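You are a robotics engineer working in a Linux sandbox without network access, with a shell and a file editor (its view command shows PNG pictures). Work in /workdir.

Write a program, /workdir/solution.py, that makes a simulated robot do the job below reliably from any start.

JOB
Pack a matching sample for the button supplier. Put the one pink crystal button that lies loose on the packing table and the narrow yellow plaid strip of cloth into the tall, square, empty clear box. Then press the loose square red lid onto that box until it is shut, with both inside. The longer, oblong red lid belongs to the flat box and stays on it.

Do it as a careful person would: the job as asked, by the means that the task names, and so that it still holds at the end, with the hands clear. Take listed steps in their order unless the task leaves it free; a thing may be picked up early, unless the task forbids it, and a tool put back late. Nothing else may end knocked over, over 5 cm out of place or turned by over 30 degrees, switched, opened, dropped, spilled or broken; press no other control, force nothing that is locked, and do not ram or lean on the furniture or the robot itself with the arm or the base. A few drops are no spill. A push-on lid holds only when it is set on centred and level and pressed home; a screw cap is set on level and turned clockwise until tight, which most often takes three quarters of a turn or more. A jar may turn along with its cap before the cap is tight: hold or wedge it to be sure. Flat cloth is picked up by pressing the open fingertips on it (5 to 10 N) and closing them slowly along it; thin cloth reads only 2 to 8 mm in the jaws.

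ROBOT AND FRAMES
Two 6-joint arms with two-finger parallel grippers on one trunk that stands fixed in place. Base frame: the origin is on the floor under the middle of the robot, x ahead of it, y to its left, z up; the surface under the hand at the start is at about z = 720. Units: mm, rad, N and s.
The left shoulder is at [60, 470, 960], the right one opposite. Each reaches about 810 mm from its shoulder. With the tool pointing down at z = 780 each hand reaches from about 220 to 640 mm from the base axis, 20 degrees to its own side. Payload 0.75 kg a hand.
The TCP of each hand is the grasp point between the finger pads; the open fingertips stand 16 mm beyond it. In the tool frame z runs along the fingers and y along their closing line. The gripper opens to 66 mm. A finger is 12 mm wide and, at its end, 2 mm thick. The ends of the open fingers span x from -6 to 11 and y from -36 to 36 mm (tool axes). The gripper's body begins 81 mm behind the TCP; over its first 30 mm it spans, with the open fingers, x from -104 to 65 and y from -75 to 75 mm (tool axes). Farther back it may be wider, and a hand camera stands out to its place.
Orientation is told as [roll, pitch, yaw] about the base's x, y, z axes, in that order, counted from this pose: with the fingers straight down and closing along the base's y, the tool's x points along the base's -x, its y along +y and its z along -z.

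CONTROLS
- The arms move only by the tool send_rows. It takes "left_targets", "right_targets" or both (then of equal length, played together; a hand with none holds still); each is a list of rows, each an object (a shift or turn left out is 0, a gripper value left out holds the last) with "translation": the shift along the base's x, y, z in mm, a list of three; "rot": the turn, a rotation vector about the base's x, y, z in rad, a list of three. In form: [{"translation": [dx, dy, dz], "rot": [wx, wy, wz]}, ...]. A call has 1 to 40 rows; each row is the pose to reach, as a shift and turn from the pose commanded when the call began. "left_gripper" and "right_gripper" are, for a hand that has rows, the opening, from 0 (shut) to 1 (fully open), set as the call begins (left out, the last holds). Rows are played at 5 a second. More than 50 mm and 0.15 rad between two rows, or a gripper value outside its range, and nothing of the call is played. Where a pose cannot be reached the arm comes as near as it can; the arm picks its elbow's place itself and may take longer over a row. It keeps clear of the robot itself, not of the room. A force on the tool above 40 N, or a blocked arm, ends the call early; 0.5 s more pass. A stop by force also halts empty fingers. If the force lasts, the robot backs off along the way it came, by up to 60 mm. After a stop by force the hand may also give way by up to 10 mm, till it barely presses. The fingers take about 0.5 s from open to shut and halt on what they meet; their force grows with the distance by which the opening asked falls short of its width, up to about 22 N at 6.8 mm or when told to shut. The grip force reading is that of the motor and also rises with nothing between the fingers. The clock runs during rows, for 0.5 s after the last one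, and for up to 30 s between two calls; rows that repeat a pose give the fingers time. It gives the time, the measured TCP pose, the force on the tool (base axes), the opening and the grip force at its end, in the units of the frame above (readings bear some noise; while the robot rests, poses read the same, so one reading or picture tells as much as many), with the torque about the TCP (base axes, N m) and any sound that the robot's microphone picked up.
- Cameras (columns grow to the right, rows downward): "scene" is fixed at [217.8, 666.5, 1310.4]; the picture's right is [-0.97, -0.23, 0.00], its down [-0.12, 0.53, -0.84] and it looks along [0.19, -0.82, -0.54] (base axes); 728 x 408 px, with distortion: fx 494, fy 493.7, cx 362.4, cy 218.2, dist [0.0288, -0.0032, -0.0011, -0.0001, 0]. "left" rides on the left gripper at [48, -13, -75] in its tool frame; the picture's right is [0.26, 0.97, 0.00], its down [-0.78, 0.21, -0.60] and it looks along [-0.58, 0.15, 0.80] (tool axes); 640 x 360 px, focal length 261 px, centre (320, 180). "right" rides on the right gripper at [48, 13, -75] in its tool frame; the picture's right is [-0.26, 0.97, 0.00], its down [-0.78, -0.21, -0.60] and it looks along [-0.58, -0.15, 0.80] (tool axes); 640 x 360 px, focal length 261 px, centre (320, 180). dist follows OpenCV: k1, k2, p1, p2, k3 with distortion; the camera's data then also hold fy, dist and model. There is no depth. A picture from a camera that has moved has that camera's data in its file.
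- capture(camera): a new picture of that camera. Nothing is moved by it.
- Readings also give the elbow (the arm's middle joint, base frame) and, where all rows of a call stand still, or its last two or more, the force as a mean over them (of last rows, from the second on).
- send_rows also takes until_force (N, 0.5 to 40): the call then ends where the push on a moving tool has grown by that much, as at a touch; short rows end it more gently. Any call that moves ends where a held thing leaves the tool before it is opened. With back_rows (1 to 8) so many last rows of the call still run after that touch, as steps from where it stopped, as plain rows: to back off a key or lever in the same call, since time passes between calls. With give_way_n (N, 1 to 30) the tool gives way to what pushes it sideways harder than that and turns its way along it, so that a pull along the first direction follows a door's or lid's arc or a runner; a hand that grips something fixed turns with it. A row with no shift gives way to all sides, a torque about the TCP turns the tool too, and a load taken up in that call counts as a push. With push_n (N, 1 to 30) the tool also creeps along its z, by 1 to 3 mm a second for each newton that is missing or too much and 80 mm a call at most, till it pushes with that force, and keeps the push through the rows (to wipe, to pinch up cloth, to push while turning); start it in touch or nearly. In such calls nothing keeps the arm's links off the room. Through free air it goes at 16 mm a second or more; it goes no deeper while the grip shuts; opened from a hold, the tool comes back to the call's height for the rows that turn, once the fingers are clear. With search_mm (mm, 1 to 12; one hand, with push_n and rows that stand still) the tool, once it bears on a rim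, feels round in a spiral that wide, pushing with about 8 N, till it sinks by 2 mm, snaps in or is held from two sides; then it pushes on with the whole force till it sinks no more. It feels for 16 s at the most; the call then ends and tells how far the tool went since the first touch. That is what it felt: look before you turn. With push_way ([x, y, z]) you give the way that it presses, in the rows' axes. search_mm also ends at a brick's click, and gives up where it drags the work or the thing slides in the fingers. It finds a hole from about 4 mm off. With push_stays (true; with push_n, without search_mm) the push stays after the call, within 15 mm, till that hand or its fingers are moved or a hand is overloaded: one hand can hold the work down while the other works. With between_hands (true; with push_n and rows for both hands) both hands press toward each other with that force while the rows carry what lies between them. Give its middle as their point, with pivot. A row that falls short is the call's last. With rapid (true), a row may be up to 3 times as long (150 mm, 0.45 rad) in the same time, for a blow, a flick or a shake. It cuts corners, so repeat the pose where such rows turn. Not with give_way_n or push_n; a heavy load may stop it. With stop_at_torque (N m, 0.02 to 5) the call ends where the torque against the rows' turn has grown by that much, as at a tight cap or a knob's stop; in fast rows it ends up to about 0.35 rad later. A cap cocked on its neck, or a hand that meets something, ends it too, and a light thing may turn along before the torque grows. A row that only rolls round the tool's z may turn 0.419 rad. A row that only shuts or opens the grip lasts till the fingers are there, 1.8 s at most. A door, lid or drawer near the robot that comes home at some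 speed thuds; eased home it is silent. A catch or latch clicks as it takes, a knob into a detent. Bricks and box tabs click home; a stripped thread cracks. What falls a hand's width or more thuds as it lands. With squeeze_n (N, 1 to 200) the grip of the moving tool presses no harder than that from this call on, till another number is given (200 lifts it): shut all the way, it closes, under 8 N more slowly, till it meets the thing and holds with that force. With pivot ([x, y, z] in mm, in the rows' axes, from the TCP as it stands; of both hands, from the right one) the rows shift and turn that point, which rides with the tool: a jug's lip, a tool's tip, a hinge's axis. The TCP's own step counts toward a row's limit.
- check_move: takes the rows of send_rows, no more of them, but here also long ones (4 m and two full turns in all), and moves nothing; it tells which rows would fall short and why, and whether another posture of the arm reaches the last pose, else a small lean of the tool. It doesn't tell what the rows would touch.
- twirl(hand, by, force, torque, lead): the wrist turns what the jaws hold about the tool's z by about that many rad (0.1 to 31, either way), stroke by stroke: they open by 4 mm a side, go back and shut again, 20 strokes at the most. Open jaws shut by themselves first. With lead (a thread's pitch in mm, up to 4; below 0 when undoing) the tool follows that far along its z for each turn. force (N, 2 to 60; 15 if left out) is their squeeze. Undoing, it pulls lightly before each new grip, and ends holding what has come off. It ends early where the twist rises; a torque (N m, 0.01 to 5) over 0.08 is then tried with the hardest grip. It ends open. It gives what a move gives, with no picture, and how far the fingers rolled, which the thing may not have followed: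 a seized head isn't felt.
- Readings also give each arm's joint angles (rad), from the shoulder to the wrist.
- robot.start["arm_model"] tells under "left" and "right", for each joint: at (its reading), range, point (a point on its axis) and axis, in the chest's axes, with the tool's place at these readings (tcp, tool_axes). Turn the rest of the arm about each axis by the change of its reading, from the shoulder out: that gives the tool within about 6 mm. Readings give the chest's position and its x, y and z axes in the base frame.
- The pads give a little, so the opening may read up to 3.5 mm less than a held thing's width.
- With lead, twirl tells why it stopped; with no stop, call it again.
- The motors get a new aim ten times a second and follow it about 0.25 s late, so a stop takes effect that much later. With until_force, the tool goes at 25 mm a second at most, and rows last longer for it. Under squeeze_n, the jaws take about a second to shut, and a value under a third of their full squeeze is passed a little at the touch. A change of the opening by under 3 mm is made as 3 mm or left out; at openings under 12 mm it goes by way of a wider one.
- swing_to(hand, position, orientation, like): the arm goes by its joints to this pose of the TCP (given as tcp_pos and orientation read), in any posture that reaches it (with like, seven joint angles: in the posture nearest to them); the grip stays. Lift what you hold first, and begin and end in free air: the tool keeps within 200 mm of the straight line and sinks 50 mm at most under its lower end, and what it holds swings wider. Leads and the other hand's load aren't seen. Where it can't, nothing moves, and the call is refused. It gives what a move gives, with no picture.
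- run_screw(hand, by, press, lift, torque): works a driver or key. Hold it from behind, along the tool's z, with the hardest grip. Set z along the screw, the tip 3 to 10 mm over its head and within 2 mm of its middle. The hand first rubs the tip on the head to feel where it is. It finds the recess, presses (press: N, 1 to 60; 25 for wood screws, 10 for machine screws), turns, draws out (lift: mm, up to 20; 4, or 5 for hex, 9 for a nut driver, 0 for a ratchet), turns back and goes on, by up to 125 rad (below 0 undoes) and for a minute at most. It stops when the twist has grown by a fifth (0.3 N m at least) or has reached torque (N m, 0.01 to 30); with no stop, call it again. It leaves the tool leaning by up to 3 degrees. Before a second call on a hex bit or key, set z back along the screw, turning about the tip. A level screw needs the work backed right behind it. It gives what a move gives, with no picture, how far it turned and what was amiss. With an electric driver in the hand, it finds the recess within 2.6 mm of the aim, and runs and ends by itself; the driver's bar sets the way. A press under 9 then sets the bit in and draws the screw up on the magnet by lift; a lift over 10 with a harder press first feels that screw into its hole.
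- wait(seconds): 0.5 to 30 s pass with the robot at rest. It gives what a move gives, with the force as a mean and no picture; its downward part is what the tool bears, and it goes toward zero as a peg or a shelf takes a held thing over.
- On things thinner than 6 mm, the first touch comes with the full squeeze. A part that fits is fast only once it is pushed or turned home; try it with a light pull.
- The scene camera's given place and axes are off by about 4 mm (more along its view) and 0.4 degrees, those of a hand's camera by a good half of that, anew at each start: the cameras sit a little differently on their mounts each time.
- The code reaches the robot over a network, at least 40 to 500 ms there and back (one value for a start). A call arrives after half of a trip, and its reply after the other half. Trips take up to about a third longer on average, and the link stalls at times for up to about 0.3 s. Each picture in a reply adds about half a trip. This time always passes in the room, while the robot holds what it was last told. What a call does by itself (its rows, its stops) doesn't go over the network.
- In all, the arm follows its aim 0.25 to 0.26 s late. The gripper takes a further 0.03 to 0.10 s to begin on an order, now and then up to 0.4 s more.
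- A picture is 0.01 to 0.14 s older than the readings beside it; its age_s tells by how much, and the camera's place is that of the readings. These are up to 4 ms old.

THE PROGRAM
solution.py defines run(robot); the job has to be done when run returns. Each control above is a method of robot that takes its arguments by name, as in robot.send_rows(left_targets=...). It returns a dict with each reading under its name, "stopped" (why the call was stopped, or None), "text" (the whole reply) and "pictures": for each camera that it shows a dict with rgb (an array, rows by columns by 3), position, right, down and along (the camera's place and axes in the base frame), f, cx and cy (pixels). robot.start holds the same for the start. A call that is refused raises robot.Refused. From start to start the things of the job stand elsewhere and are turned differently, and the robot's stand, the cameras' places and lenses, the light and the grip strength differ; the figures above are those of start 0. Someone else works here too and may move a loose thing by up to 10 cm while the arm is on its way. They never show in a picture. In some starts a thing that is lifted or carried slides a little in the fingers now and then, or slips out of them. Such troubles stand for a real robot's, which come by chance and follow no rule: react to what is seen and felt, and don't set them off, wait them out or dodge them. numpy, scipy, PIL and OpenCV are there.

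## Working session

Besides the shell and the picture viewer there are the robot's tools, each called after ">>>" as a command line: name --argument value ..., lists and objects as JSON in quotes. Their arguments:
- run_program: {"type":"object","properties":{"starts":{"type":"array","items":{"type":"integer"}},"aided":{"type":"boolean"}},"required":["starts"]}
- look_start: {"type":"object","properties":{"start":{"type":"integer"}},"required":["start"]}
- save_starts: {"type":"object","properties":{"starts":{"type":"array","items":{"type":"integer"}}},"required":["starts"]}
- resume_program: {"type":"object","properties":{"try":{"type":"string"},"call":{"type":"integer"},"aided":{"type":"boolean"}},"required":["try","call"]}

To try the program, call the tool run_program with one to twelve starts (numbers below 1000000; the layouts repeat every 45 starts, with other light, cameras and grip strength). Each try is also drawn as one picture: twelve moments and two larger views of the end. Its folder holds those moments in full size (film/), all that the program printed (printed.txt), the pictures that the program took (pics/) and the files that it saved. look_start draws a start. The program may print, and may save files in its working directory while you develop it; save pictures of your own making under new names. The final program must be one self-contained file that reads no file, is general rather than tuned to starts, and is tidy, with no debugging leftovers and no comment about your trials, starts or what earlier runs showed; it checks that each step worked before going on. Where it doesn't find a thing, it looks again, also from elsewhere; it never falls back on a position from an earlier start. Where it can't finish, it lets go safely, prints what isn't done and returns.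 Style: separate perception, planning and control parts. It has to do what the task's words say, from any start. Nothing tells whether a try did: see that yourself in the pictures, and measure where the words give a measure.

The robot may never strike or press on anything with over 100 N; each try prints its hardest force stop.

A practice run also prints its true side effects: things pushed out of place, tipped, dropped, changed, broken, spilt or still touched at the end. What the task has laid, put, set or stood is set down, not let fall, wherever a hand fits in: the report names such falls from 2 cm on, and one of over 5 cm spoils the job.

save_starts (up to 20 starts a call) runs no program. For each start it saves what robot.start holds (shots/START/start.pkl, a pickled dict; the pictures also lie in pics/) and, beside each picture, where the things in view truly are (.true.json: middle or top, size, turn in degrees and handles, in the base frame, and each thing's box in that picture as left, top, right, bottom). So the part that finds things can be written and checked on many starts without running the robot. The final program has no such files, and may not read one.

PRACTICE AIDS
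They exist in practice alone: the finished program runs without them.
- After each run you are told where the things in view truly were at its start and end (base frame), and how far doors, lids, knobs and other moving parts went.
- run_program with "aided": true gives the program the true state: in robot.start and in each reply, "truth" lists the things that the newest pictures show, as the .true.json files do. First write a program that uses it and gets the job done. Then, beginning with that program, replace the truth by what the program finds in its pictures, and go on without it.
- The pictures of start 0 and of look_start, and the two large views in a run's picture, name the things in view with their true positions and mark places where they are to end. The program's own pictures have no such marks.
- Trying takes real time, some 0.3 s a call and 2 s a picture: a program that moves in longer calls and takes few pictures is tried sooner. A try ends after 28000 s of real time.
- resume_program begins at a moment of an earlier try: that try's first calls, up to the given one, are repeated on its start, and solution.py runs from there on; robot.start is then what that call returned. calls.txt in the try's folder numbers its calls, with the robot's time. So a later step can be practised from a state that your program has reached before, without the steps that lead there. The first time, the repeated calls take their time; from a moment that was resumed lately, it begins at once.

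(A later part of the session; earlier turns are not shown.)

```bash
cd /workdir; sed -n 1,300p src/e_job.py
```

```text
# ======================================================================================
# The job
# ======================================================================================

Load = namedtuple("Load", "name least most carry_height")
BUTTON = Load("button", 9.0, 15.5, TABLE + 135)
STRIP = Load("strip", 0.6, 9.0, TABLE + 175)
LID = Load("lid", 8.0, 14.0, TABLE + 150)
TRIES = 5
PACKING_RANGE = 560.0
LID_RANGE = 565.0


def other_side(side):
    return SIDES[1 - SIDES.index(side)]


class Job:
    def __init__(self, robot):
        self.link = Link(robot)
        self.chains = {side: Kinematics(robot.start, side) for side in SIDES}
        self.world = World(robot.start, self.chains, self.link.joints())
        self.planner = Planner(self.chains, self.world)
        self.arms = {side: Arm(side, self.link, self.chains[side], self.world) for side in SIDES}
        self.parked, self.calibrated = set(), set()
        self.loose = {"button": None, "strip": None}
        self.packed, self.shut = set(), False
        self.held = None
        self.box_home = self.box_last = None
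        self.box_slack = 18

    # ---- moving about

    def travel(self, side, goal, height=TRAVEL_HEIGHT, **options):
        """Rises above everything, crosses over and comes down to a pose."""
        arm, waypoints = self.arms[side], []
        here = arm.pose()
        self.parked.discard(side)
        if flat_distance(here, goal) > 25 or np.linalg.norm(step_between(here, goal)[3:]) > 0.3:
            for pose in (here, goal):
                if pose[2, 3] < height - 8:
                    above = backed_off(pose, min((height - pose[2, 3]) / -pose[2, 2], 60) * (pose[0, 3] < 270))
                    waypoints.append(self.planner.eased(side, placed_at(above, [*above[:2, 3], height])))
        return arm.move(*waypoints, goal, **options)

    def park(self, side):
        if side not in self.parked:
            self.travel(side, self.planner.parking(side), pace=45, opening=66)
            self.parked.add(side)

    def holding(self, side):
        return self.held is not None and self.held[0] == side

    def make_way(self, side):
        """Parks the other arm."""
        if not self.holding(other_side(side)):
            self.park(other_side(side))

    # ---- looking

    def observe(self, camera):
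        """Takes a picture and refines everything that shows in it; returns it and the names seen."""
        picture = self.link.picture(camera)
        self.world.begin(picture)
        seen = {name for name in SHAPES if self.world.track(picture, name)}
        if seen:
            seen |= {name for name in set(SHAPES) - seen if self.world.track(picture, name)}
        return picture, seen

    def look_at(self, side, target, distance=300, roll=0.0, sway=0.0):
        pose = self.planner.viewpoint(side, target, distance, roll, sway)
        if pose is None:
            return None, set()
        self.make_way(side)
        self.travel(side, pose, opening=None if self.holding(side) else 66)
        return self.observe(side)

    def overview(self):
        for side in SIDES:
            if not self.holding(side):
                self.park(side)
        picture = self.link.picture("scene")
        self.world.begin(picture)
        return picture

    def search(self, side, guess, from_overview):
        """Hand pictures in which to seek a thing: at a guess, where the overview suggests, then all over."""
        def views():
            if guess is not None:
                yield side, guess, 300, 0.0
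                yield side, guess, 380, 0.7
            for point in from_overview(self.overview())[:2]:
                yield self.planner.nearer_side(point) if side not in self.calibrated else side, point, 340, 0.0
            for x, y in product((450, 300, 580), (60, -120, 240)):
                point = np.array([x, y, TABLE + 30.0])
                yield self.planner.nearer_side(point), point, 400, 0.0

        for hand, point, distance, roll in views():
            picture, seen = self.look_at(hand, point, distance, roll)
            if picture is not None:
                yield picture, seen

    def middle_of(self, name):
        return transform(self.world.pose(name), SHAPES[name].hull.mean(axis=0) * (0.75 if name == "box" else 1))

    def locate(self, name, side):
        """Measures a lid or the box with a hand's camera, searching if it is not where expected."""
        def suggestions(picture):
            return [pose[:3, 3] + [0, 0, 45 * (name == "box")] for pose in self.world.candidates(picture, name)]

        guess = self.middle_of(name) if self.world.knows(name) else None
        for picture, seen in self.search(side, guess, suggestions):
            if name in seen or self.world.find(picture, name):
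                return
        raise Trouble(f"the {name} was not found")

    def calibrate(self, side, name):
        """Views a thing from several sides, which shows how far this arm's readings are off."""
        self.locate(name, side)
        for roll, sway, distance in ((-1.3, 0, 270), (0, 0.35, 260), (1.3, 0, 270), (0.3, -0.35, 330)):
            picture, seen = self.look_at(side, self.middle_of(name), distance, roll, sway)
            if picture is not None and name == "lid" and "oblong lid" not in seen:
                self.world.find(picture, "oblong lid")
        self.calibrated.add(side)

    def box_pose(self):
        """The box as last measured; once it is shut, its lid shows that best."""
        box = self.world.pose("box")
        if self.shut:
            lid = self.world.pose("lid")
            return upright(*lid[:2, 3], TABLE, yaw_of(box) + wrap(yaw_of(lid) - yaw_of(box), np.pi / 2))
        return upright(*box[:2, 3], TABLE, yaw_of(box))

    def note_box(self):
        """Records a sighting.  A move that was not the robot's doing gives the box a new place."""
        box = self.box_pose()
        if self.box_home is None:
            self.box_home = box
        elif flat_distance(box, self.box_last) > self.box_slack:
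            self.box_home = upright(*(self.box_home + box - self.box_last)[:3, 3],
                                    yaw_of(self.box_home) + yaw_of(box) - yaw_of(self.box_last))
        self.box_last, self.box_slack = box, 18
        return box

    def expect_box(self, box, slack=35):
        """After a touch the box, with its lid if shut, is known only roughly."""
        self.world.put("box", box, 5, 0.3, 0.1, 3)
        if self.shut:
            self.world.put("lid", box @ shift(z=LID_SEAT - 1), 5, 1, 0.5, 3)
        self.box_last, self.box_slack = box, slack

    def locate_box(self, side=None):
        self.locate("lid" if self.shut else "box", side or self.planner.nearer_side(self.middle_of("box")))
        return self.note_box()

    def watch_box(self, side):
        """Sets a hand where its camera sees the box, and measures the box from there."""
        for _ in range(2):
            pose = self.planner.lookout(side, self.box_pose())
            if pose is None:
                break
            self.travel(side, pose, opening=66)
            if self.sees_box(side):
                return self.box_pose()
            self.locate_box(side)
        raise Mishap("the box cannot be watched")

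    def sees_box(self, side):
        picture, seen = self.observe(side)
        if "box" in seen or self.world.find(picture, "box"):
            self.note_box()
            return True
        return False

    def sight(self, name, picture):
        """Looks for the button or the strip in a picture; returns its middle, or None."""
        camera = self.world.camera(picture)
        found = (find_button if name == "button" else find_strip)(picture, camera)
        if found is None:
            return None
        self.loose[name] = found
        return self.place_of(name)

    def place_of(self, name):
        found = self.loose[name]
        return found.middle if isinstance(found, Strip) else found

    def seek(self, name):
        def suggestions(picture):
            middle = self.sight(name, picture)
            return [] if middle is None else [middle]

        guess = self.place_of(name)
        side = "left" if guess is None else self.planner.nearer_side(guess)
        for picture, _ in self.search(side, guess, suggestions):
            if self.sight(name, picture) is not None:
                return
        raise Trouble(f"the {name} was not found")

    def points_of(self, name):
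        found = self.loose[name]
        return np.empty((0, 3)) if found is None else found.points[::4] if name == "strip" else found[None]

    def is_in_box(self, name):
        points = self.points_of(name)
        return len(points) > 0 and np.mean(outline_distance(box_prism(self.box_pose()), points) < -5) > 0.95

    def survey(self):
        picture = self.overview()
        for name in SHAPES:
            if not self.world.find(picture, name):
                for pose in self.world.candidates(picture, name)[:1]:
                    self.world.assume(name, pose)
        for name in self.loose:
            self.sight(name, picture)
        self.calibrate("right", "lid")
        self.calibrate("left", "box")
        self.note_box()
        for name in self.loose:
            self.seek(name)

    # ---- sliding the box

    def slide_box(self, route):
        """Pinches the box's wall, or its lid's rim, and slides it along as much of a route as one grip can."""
        def height(lean):
            return LID_SEAT - 1 + LID_RECESS + 5 * abs(np.sin(lean)) if self.shut else BOX_HEIGHT - 19 + 12 * lean ** 2

        obstacles = self.planner.obstacles(*["oblong lid", "lid"][:2 - self.shut])
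        side, grip, route = self.planner.slide_grip(route, height, 33, obstacles)
        if side is None:
            raise Trouble("the box is out of reach")
        arm, box = self.arms[side], self.locate_box(side)
        if flat_distance(box, route[0]) > 10 or abs(wrap(yaw_of(box) - yaw_of(route[0]))) > 0.15:
            return
        self.travel(side, backed_off(box @ grip, 45), opening=33)
        self.observe(side)
        box = self.box_pose()
        self.expect_box(box, np.inf)
        arm.approach(box @ grip, (28, 9) if self.shut else (28, 9, 0))
        if self.shut:
            arm.touch_down(box @ grip, 2)
        least, most = (LID.least, LID.most) if self.shut else (2, 10)
        if not least < arm.grip(0) < most:
            self.box_slack = 35
            raise Mishap("the fingers missed the box's edge")
        try:
            arm.move(*(shift(z=2) @ pose @ grip for pose in route[1:]), pace=13, touching=True)
        finally:
            slid = arm.pose() @ invert(grip)
            self.expect_box(upright(*slid[:2, 3], TABLE, yaw_of(slid)), 35 if arm.opening() > least else np.inf)
        arm.grip(24)
        arm.withdraw()
        self.locate_box(side)

    def position_box(self, ranges):
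        """Sees to it that the box stands within these ranges of the shoulders, and if easy of both."""
        def cost(spots):
            total = np.linalg.norm(spots - box[:3, 3] * [1, 1, 0], axis=1) + 5 * np.maximum(305 - spots[:, 0], 0)
            for side, limit in (("left", PACKING_RANGE), ("right", LID_RANGE), *ranges.items()):
                reach = np.linalg.norm(spots[:, :2] - self.chains[side].shoulder[:2], axis=1)
                total += 4 * np.maximum(reach - limit + 12, 0)
                total[(reach > ranges.get(side, np.inf) - 5) | (spots[:, 0] < 275)] = np.inf
            return total

        for _ in range(TRIES):
            box = self.box_pose()
            if box[0, 3] > 265 and all(self.chains[side].range_to(box[:3, 3]) < limit for side, limit in ranges.items()):
                return
            loose = np.vstack([np.empty((0, 3)), *(self.points_of(name) for name in set(self.loose) - self.packed)])
            route = self.planner.box_route(box, cost, self.planner.obstacles("lid", "oblong lid"), loose)
            if route is None:
                break
            self.slide_box(route)
        raise Trouble("the box could not be brought into reach")

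    def restore_box(self):
        """Slides the box back to its place."""
        obstacles = self.planner.obstacles(*["oblong lid", "lid"][:2 - self.shut])
        self.locate_box()
        for tolerance in (22, 30, 38, 42):
            box, home = self.box_pose(), self.box_home
            twist = wrap(yaw_of(home) - yaw_of(box))
            if flat_distance(box, home) < tolerance and abs(twist) < 18 * DEGREE:
                return
            route = self.planner.box_route(box, lambda spots: 10 * np.linalg.norm(spots[:, :2] - home[:2, 3], axis=1),
                                           obstacles, [])
            if route is None:
                break
            self.slide_box([pose @ turn(z=twist * k / (len(route) - 1)) for k, pose in enumerate(route)])
        raise Trouble("the box is not back in its place")

    # ---- packing

    def check_hold(self):
        side, load = self.held
        if not load.least < self.arms[side].opening() < load.most:
            raise Mishap(f"the {load.name} is not in the fingers")

    def plan_pick(self, name):
```

```bash
cd /workdir; sed -n 300,560p src/e_job.py; cat src/z_dev.py; cat t6.py; cat dbg.py
```

```text
    def plan_pick(self, name):
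        if name == "button":
            strip = None if "strip" in self.packed else self.loose["strip"]
            return self.planner.button_grasp(self.loose["button"], strip, 32)
        return self.planner.strip_grasp(self.loose["strip"], 30)

    def pick(self, load):
        """Picks up the button or the strip; returns the hand and the strip's overhang in its frame."""
        name = load.name
        side, grasp = self.plan_pick(name)
        if side is None:
            raise Trouble(f"the {name} is out of reach")
        self.position_box({side: PACKING_RANGE})
        side, grasp = self.plan_pick(name)
        if side is None:
            raise Mishap(f"the {name} cannot be grasped where it lies")
        arm, expected = self.arms[side], self.points_of(name).mean(axis=0)
        self.make_way(side)
        self.travel(side, backed_off(grasp, 45), opening=32 if load is BUTTON else 30)
        picture, _ = self.observe(side)
        camera = self.world.camera(picture)
        if load is BUTTON:
            button = find_button(picture, camera)
            if button is None or np.linalg.norm(button - expected) > 12:
                raise Mishap("the button is no longer where it was")
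            grasp = shift(*(button - expected)) @ grasp
        else:
            line = transform(invert(camera) @ grasp, [[(0, y, 0) for y in np.linspace(-10, 10, 9)]])
            if sample(picture.is_plain, picture.project(line)).mean() > 0.3:
                raise Mishap("the strip is no longer where it was")
        arm.approach(grasp, (22, 8))
        arm.touch_down(grasp, 2.5 if load is BUTTON else 6.5)
        for opening in (0,) if load is BUTTON else (22, 14, 0):
            arm.grip(opening)
        self.held = side, load
        self.check_hold()
        arm.withdraw(35)
        self.check_hold()

    def deposit(self):
        """Carries the held thing over the box, lowers it to the floor and lets go."""
        side, load = self.held
        arm, watcher = self.arms[side], other_side(side)
        box = self.watch_box(watcher)
        offset = (0, 0, 0)
        for _ in range(TRIES):
            inside = self.planner.release_pose(side, box, arm.pose(), 14 if load is BUTTON else 21, offset)
            if inside is None:
                self.set_down()
                raise Mishap("the box is out of this hand's reach")
            above = self.planner.eased(side, placed_at(inside, [*inside[:2, 3], load.carry_height]))
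            self.travel(side, above, load.carry_height, pace=22)
            self.check_hold()
            if not self.sees_box(watcher):
                raise Mishap("the box is no longer where it was")
            if flat_distance(box, self.box_pose()) < 4:
                break
            box = self.box_pose()
        else:
            raise Mishap("the box does not stand still")
        self.expect_box(box)
        arm.move(self.planner.eased(side, placed_at(inside, [*inside[:2, 3], TABLE + BOX_HEIGHT + 8])), pace=12)
        arm.approach(inside, (50, 14, 0))
        arm.grip(26 if load is BUTTON else 34)
        self.held, self.loose[load.name] = None, box[:3, 3] if load is BUTTON else Strip(box[:3, 3], np.empty((0, 3)), None)
        arm.move(backed_off(inside, 75), self.planner.eased(side, placed_at(inside, [*inside[:2, 3], TRAVEL_HEIGHT])), pace=12)
        self.watch_box(watcher)

    def pack(self, load):
        if self.held is None:
            self.seek(load.name)
            if not self.is_in_box(load.name):
                self.pick(load)
        if self.held is not None:
            self.deposit()
            self.seek(load.name)
        if not self.is_in_box(load.name):
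            raise Mishap(f"the {load.name} does not lie in the box")
        self.packed.add(load.name)

    # ---- the lid

    def pick_lid(self):
        self.locate("lid", "right")
        side = self.planner.nearer_side(self.world.pose("lid")[:3, 3] - [0, 150, 0])
        self.position_box({side: LID_RANGE})
        self.locate("lid", side)
        grip = self.planner.lid_grip(side, self.world.pose("lid"), self.box_pose(), 33)
        if grip is None:
            raise Trouble("the lid cannot be grasped where it lies")
        arm = self.arms[side]
        self.travel(side, backed_off(self.world.pose("lid") @ grip, 50), opening=33)
        self.observe(side)
        grasp = self.world.pose("lid") @ grip
        arm.approach(grasp, (25, 9))
        arm.touch_down(grasp, 2.5)
        arm.grip(0)
        self.held = side, LID
        self.world.put("lid", invert(grip), 3, 3, 3, 2, holder=side)
        self.check_hold()
        arm.withdraw(16, pace=4)
        arm.move(self.planner.eased(side, placed_at(grasp, [*grasp[:2, 3], LID.carry_height])), pace=10)
        self.check_hold()

    def measure_held_lid(self, side):
        """Measures the lid in the fingers, where it may have slid, and the box beneath it."""
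        self.world.put("lid", self.world.pose("lid"), 4, 3, 4, 4, holder=side)
        self.observe(side)
        picture, seen = self.observe(other_side(side))
        if "lid" not in seen:
            self.world.put("lid", self.world.pose("lid"), 10, 8, 10, 10, holder=side)
            if not self.world.track(picture, "lid"):
                raise Mishap("the lid cannot be seen in the fingers")
        if "box" not in seen and not self.world.find(picture, "box"):
            raise Mishap("the box is no longer where it was")
        return self.note_box()

    def set_lid_on(self):
        side = self.held[0]
        arm = self.arms[side]
        box = self.watch_box(other_side(side))
        for attempt in range(TRIES):
            path = self.planner.lid_path(side, box, self.world.pose("lid"))
            if path is None:
                self.set_down()
                raise Mishap("the box is out of reach for the lid")
            if attempt and np.abs(step_between(arm.pose(), path[0]) / np.repeat([8, 0.08], 3)).max() < 1:
                break
            self.travel(side, path[0], LID.carry_height, pace=16)
            self.check_hold()
            box = self.measure_held_lid(side)
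        else:
            raise Mishap("the lid does not come to rest over the box")
        arm.move(shift(z=10) @ path[1], pace=5)
        arm.move(path[1], pace=4)
        self.check_hold()
        self.box_slack = np.inf
        arm.move(*path[2:], pace=3, touching=True)
        self.check_hold()
        lid = arm.pose() @ self.world.pose("lid")
        arm.grip(22)
        self.held = None
        self.expect_box(upright(*lid[:2, 3], TABLE, yaw_of(box)))
        self.world.put("lid", upright(*lid[:2, 3], TABLE + LID_SEAT, yaw_of(lid)), 6, 4, 4, 4)
        arm.withdraw(45, pace=6)
        self.observe(other_side(side))

    def lid_is_on(self):
        lid, box = self.world.pose("lid"), self.world.pose("box")
        return (flat_distance(lid, box) < 6 and tilt_of(lid) < 4 * DEGREE and abs(lid[2, 3] - TABLE - LID_SEAT) < 5
                and abs(wrap(yaw_of(lid) - yaw_of(box), np.pi / 2)) < 6 * DEGREE)

    def press_lid(self):
        """Presses on the lid's middle, harder step by step, until it snaps home."""
        middle = self.world.pose("lid")[:3, 3]
        side = self.planner.nearer_side(middle - [0, 100, 0])
        arm = self.arms[side]
        self.make_way(side)
        top = hand_pose([*middle[:2], TABLE + LID_SEAT + LID_RECESS], self.chains[side].bearing(middle))
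        top = shift(z=-45) @ self.planner.eased(side, shift(z=45) @ top)
        self.travel(side, shift(z=40) @ top, opening=0)
        arm.move(shift(z=10) @ top, pace=8)
        self.expect_box(self.box_pose())
        self.world.put("lid", self.world.pose("lid"), 5, 2, 1.5, 3)
        for depth in (10, 17, 24):
            if "snap" not in self.link.heard:
                arm.move(shift(z=-depth) @ top, pace=4, touching=True)
        arm.move(shift(z=40) @ top, pace=8)

    def close_box(self):
        if self.held is None and not self.lid_is_on():
            self.pick_lid()
        if self.held is not None:
            self.link.heard = ""
            self.set_lid_on()
            self.locate("lid", "right")
        if not self.lid_is_on():
            raise Mishap("the lid does not sit on the box")
        self.press_lid()
        if "snap" not in self.link.heard:
            raise Mishap("the lid did not snap home")
        self.shut = True

    # ---- when a step fails

    def set_down(self):
        """Puts what is held on a bare spot of the table."""
        side, load = self.held
        arm = self.arms[side]
        resting = self.world.pose("lid") @ shift(z=-9) if load is LID else DOWN @ shift(z=-3 if load is BUTTON else -15)
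        self.make_way(side)
        pose = self.planner.free_spot(side, arm.pose(), resting)
        if pose is None:
            raise Trouble(f"there is no room to put the {load.name} down")
        self.travel(side, backed_off(pose, 45), load.carry_height, pace=18)
        arm.approach(pose, (15, 0))
        self.release()

    def release(self):
        """Opens a hand whose load is down or gone, and notes roughly where that load is."""
        side, load = self.held
        arm, self.held = self.arms[side], None
        if load is LID:
            self.world.put("lid", arm.pose() @ self.world.pose("lid"), 6, 6, 5, 5)
        else:
            below = np.array([*arm.pose()[:2, 3], TABLE])
            self.loose[load.name] = below if load is BUTTON else Strip(below, np.empty((0, 3)), None)
        arm.grip(26)

    def recover(self):
        """Frees hands that hold nothing of use and raises both above the things."""
        if self.held is not None and not self.held[1].least < self.arms[self.held[0]].opening() < self.held[1].most:
            self.release()
        for side, arm in self.arms.items():
            if arm.pose()[2, 3] < TRAVEL_HEIGHT - 10:
                if not self.holding(side):
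                    arm.grip(max(arm.opening(), 24))
                arm.withdraw(40)
                pose = arm.pose()
                arm.move(self.planner.eased(side, placed_at(pose, [*pose[:2, 3], max(pose[2, 3], TRAVEL_HEIGHT)])), pace=15)

    def persist(self, step, *arguments):
        for attempt in range(TRIES):
            try:
                if attempt:
                    self.recover()
                return step(*arguments)
            except Mishap as mishap:
                print(f"Trying again: {mishap}.")
                last = mishap
        raise Trouble(str(last))

    def tidy_up(self):
        if self.held is not None:
            self.set_down()
            self.recover()
        for side in SIDES:
            self.park(side)

    def undone(self):
        missing = [f"the {name} is not in the box" for name in self.loose if name not in self.packed]
        return missing + ["the lid is not shut"] * (not self.shut)


def run(robot):
    job = Job(robot)
    troubles = []
    try:
        job.persist(job.survey)
        job.persist(job.pack, BUTTON)
        job.persist(job.pack, STRIP)
        job.persist(job.close_box)
    except Trouble as trouble:
        troubles.append(str(trouble))
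    for step in (job.recover, job.tidy_up) * bool(troubles) + (job.restore_box,) * (job.box_home is not None) + (job.tidy_up,):
        try:
            job.persist(step)
        except Trouble as trouble:
            troubles.append(str(trouble))
    print("Not done: " + "; ".join(job.undone() + troubles) + "." if troubles else "Done: the box is packed and shut.")


# ---- development logging (not part of the final program)
import pickle, time, traceback, zlib
np.set_printoptions(suppress=True, precision=1, linewidth=200)
LOG = []; TRUTH = {}; EV = []
def note(*a):
    EV.append(' '.join(str(x) for x in a))
class Spy:
    def __init__(s, robot): s.r = robot; s.start = robot.start; s.Refused = robot.Refused; LOG.append(('start', None, s.slim(robot.start))); s.truth(robot.start)
    def slim(s, rep):
        rep = dict(rep); rep['pictures'] = {k: {**v, 'rgb': cv2.imencode('.png', v['rgb'])[1]} for k, v in rep.get('pictures', {}).items()}; return rep
    def truth(s, rep):
        for x in rep.get('truth', []):
            n = {'tall lidded box': 'box', 'plaid strip': 'strip', 'crystal button': 'button'}.get(x['name'], x['name'])
            if n == 'lid' and x['size'][0] > 150: n = 'oblong lid'
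            if n == 'button' and x['centre'][1] > 370 and x['centre'][0] > 440: continue
            TRUTH[n] = x
    def send_rows(s, **k):
        rep = s.r.send_rows(**k); LOG.append(('send', k, s.slim(rep)))
        if rep.get('heard') or rep['stopped']: note('   !!', rep.get('heard'), rep['stopped'])
        return rep
    def capture(s, **k):
        rep = s.r.capture(**k); LOG.append(('cap', k, s.slim(rep))); s.truth(rep); return rep
def wrap_method(cls, name, after):
    f = getattr(cls, name)
    def g(self, *a, **k):
        r = f(self, *a, **k); after(self, r, *a, **k); return r
    setattr(cls, name, g)
def before_method(cls, name):
    f = getattr(cls, name)
    def g(self, *a, **k):
        note(f'== {name} #{len(LOG)-1} t={self.link.reading["time_s"]}', *[getattr(x, 'name', x) for x in a if isinstance(x, (str, Load, dict))]); return f(self, *a, **k)
    setattr(cls, name, g)
FITS = []
def _match(w, fit, picture, name): FITS.append(f'{name[:3]}:' + ('-' if fit is None else f'{fit.support:.2f}/{fit.coverage:.2f}/{fit.surprise:.0f}'))
def _observe(j, r, camera):
    o = []
    for n in sorted(r[1]):
        p = j.world._locate(n, r[0].joints, j.world.state)[0]; t = TRUTH.get(n)
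        if n != 'oblong lid': o.append(f"{n}{p[:3,3]} y{yaw_of(p)/DEGREE:.0f} t{tilt_of(p)/DEGREE:.1f}" + (f" T{t['centre']} y{t['yaw']} t{t['tilt']}" if t else ''))
    note(f'  see #{len(LOG)-1}', camera, *FITS[-6:][:3], *o); FITS.clear()
def _move(a, miss, *goals, **k): note(f'  mv #{len(LOG)-1}', a.side[0], goals[-1][:3, 3], 'miss', miss, 'op', a.opening(), 'F', a.link.reading[a.side + '_force'], 'str', round(a.chain.stretch(goals[-1])), 'touch' if k.get('touching') else '')
def _sight(j, r, name, picture): note('  sight', name, picture.camera, r, TRUTH.get(name, {}).get('centre', ''))
wrap_method(World, 'match', _match); wrap_method(Job, 'observe', _observe); wrap_method(Arm, 'move', _move); wrap_method(Job, 'sight', _sight)
wrap_method(Arm, 'grip', lambda a, r, o: note('  grip', a.side[0], o, '->', r))
wrap_method(World, 'find', lambda w, r, p, n: (note('  find', n, p.camera, r, *FITS[-6:], w.pose(n)[:3, 3] if r else ''), FITS.clear()))
for _n in 'survey calibrate slide_box position_box restore_box pick deposit pack pick_lid set_lid_on press_lid close_box set_down recover'.split(): before_method(Job, _n)
_run = run; _print = print
def print(*a): note('PRINT', *a); _print(*a)
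def run(robot):
    t0 = time.process_time()
    try: _run(Spy(robot))
    except Exception: note(traceback.format_exc()); _print(traceback.format_exc()[-600:])
    finally:
        note('cpu', time.process_time() - t0)
        open('events.txt', 'w').write('\n'.join(EV) + '\n')
        if not getattr(robot, 'replay', False): pickle.dump(LOG, open('log.pkl', 'wb'))
import pickle,sys,time,json
exec(open('src/a_base.py').read()); exec(open('src/b_see.py').read())
from geo import thing,truth0
np.set_printoptions(suppress=True,precision=2,linewidth=200)
for s in range(0,45):
    st=pickle.load(open(f'shots/{s}/start.pkl','rb')); tr=truth0(f'start{s}')
    ch={k:Kinematics(st,k) for k in SIDES}; jq=lambda r:{k:np.array(r[k+'_joint angles'])[Kinematics.JOINTS] for k in SIDES}
    W=World(st,ch,jq(st)); o=[]
    for cam in ('scene','left'):
        d=st['pictures'][cam]; p=Picture(cam,d,jq(st),table_white(d['rgb'])); C=W.camera(p)
        def err(x,t): return '-' if x is None else '?' if t is None else '%.0f'%np.hypot(*(x[:2]-t['centre'][:2]))
        if cam=='scene':
          for nm,t in (('box',thing(tr,'tall lidded box')),):
            r=W.candidates(p,nm); o.append(f'{nm} '+err(r[0][:3,3] if r else None,t))
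        bt=[x for x in tr if x['name']=='crystal button' and x['centre'][1]<370]
        o.append('bt '+err(find_button(p,C),bt[0] if bt else None)); x=find_strip(p,C); o.append('st '+err(x and x.points.mean(0),thing(tr,'plaid strip'))+(f'({len(x.points)*5})' if x else ''))
    print(s,*o,end=' | ' if s%2==0 else '\n')
def drawfit(p,rgb,W,names,zoom=3,half=70,centre=None):
    im=cv2.resize(np.ascontiguousarray(rgb[...,::-1]),None,fx=zoom,fy=zoom,interpolation=cv2.INTER_CUBIC); cs=[]
    for nm in names:
        if not W.knows(nm): continue
        f=W.match(p,nm); view=f.view if f is not None else W._view(p,nm,W.state)[0]
        if view[2,3]<40: continue
        pts,px,n=silhouette(p,SHAPES[nm],view,160); tol=max(0.9,0.8*p.focal[0]/np.linalg.norm(view[:3,3])); fo,hi,d=find_edges(p,SHAPES[nm],px,n,int(np.ceil(2*max(1,tol/1.5))))
        cs.append(px.mean(0))
        for q,a,b,c in zip(px,fo,hi,d):
            col=(255,0,0) if b else (0,255,0) if a and abs(c)<tol else (0,255,255) if a else (255,0,255)
            if abs(q).max()<2000: cv2.circle(im,tuple(int(v) for v in (q+.5)*zoom),1,col,-1)
    if half is None: return im
    c=np.clip(cs[0] if centre is None else centre,half,np.array(rgb.shape[1::-1])-half).astype(int)
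    return im[(c[1]-half)*zoom:(c[1]+half)*zoom,(c[0]-half)*zoom:(c[0]+half)*zoom]
def tile(ims,out,cols):
    ims=list(ims)+[ims[0]*0]*(-len(ims)%cols)
    cv2.imwrite(out,np.vstack([np.hstack(ims[i:i+cols]) for i in range(0,len(ims),cols)]))
```

>>> run_program --starts '[13]' --aided true

```text
start 13: the program ran to its end; ended at 363 s after 199 calls; force stops 0; side effects: none; picture: runs/020_start13/film.png
truly, at the start (base frame, mm): crystal button middle [287.0, 88.0, 723.0], turned -108.0 degrees; tall lidded box middle [440.0, 90.0, 766.0], turned 15.0 degrees; plaid strip middle [426.0, 247.0, 721.0], its own corners [[383.0, 273.0, 721.0], [416.0, 204.0, 724.0], [451.0, 218.0, 721.0], [445.0, 254.0, 721.0]], 100% lying open; lid middle [397.0, -130.0, 791.0], turned -90.0 degrees; lid middle [440.0, -120.0, 779.0], turned 0.0 degrees; flat button box middle [440.0, -120.0, 750.0], turned 0.0 degrees; square tub middle [590.0, -280.0, 754.0], turned -90.0 degrees
truly, at the end (base frame, mm): crystal button middle [450.0, 94.0, 727.0], turned -116.0 degrees; tall lidded box middle [442.0, 94.0, 766.0], turned 14.0 degrees; plaid strip middle [439.0, 94.0, 728.0], its own corners [[405.0, 87.0, 725.0], [412.0, 86.0, 726.0], [448.0, 73.0, 725.0], [463.0, 105.0, 729.0]], 100% lying open; lid middle [391.0, -257.0, 738.0], turned -91.0 degrees; lilac crystal button middle [475.0, 434.0, 728.0], turned 84.0 degrees; lilac crystal button middle [474.0, 449.0, 728.0], turned 55.0 degrees; lilac crystal button middle [484.0, 424.0, 729.0], turned 42.0 degrees; lilac crystal button middle [489.0, 437.0, 729.0], turned -66.0 degrees; crystal button middle [473.0, 484.0, 727.0], turned -24.0 degrees; lilac crystal button middle [488.0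, 450.0, 730.0], turned 84.0 degrees; lilac crystal button middle [498.0, 426.0, 732.0], turned -13.0 degrees; narrow zip bag of seven lilac buttons middle [504.0, 438.0, 735.0], its own corners [[457.0, 461.0, 730.0], [460.0, 409.0, 729.0], [553.0, 414.0, 738.0], [549.0, 467.0, 739.0]], 100% lying open; crystal button middle [474.0, 499.0, 727.0], turned -37.0 degrees; lilac crystal button middle [501.0, 445.0, 732.0], turned -43.0 degrees; lilac crystal button middle [501.0, 480.0, 733.0], turned -53.0 degrees; crystal button middle [491.0, 484.0, 727.0], turned 5.0 degrees
Trying again: the box cannot be watched.
Trying again: the box cannot be watched.
Trying again: the box cannot be watched.
Trying again: the box cannot be watched.
Trying again: the box cannot be watched.
Not done: the lid is not shut; the box cannot be watched.
```

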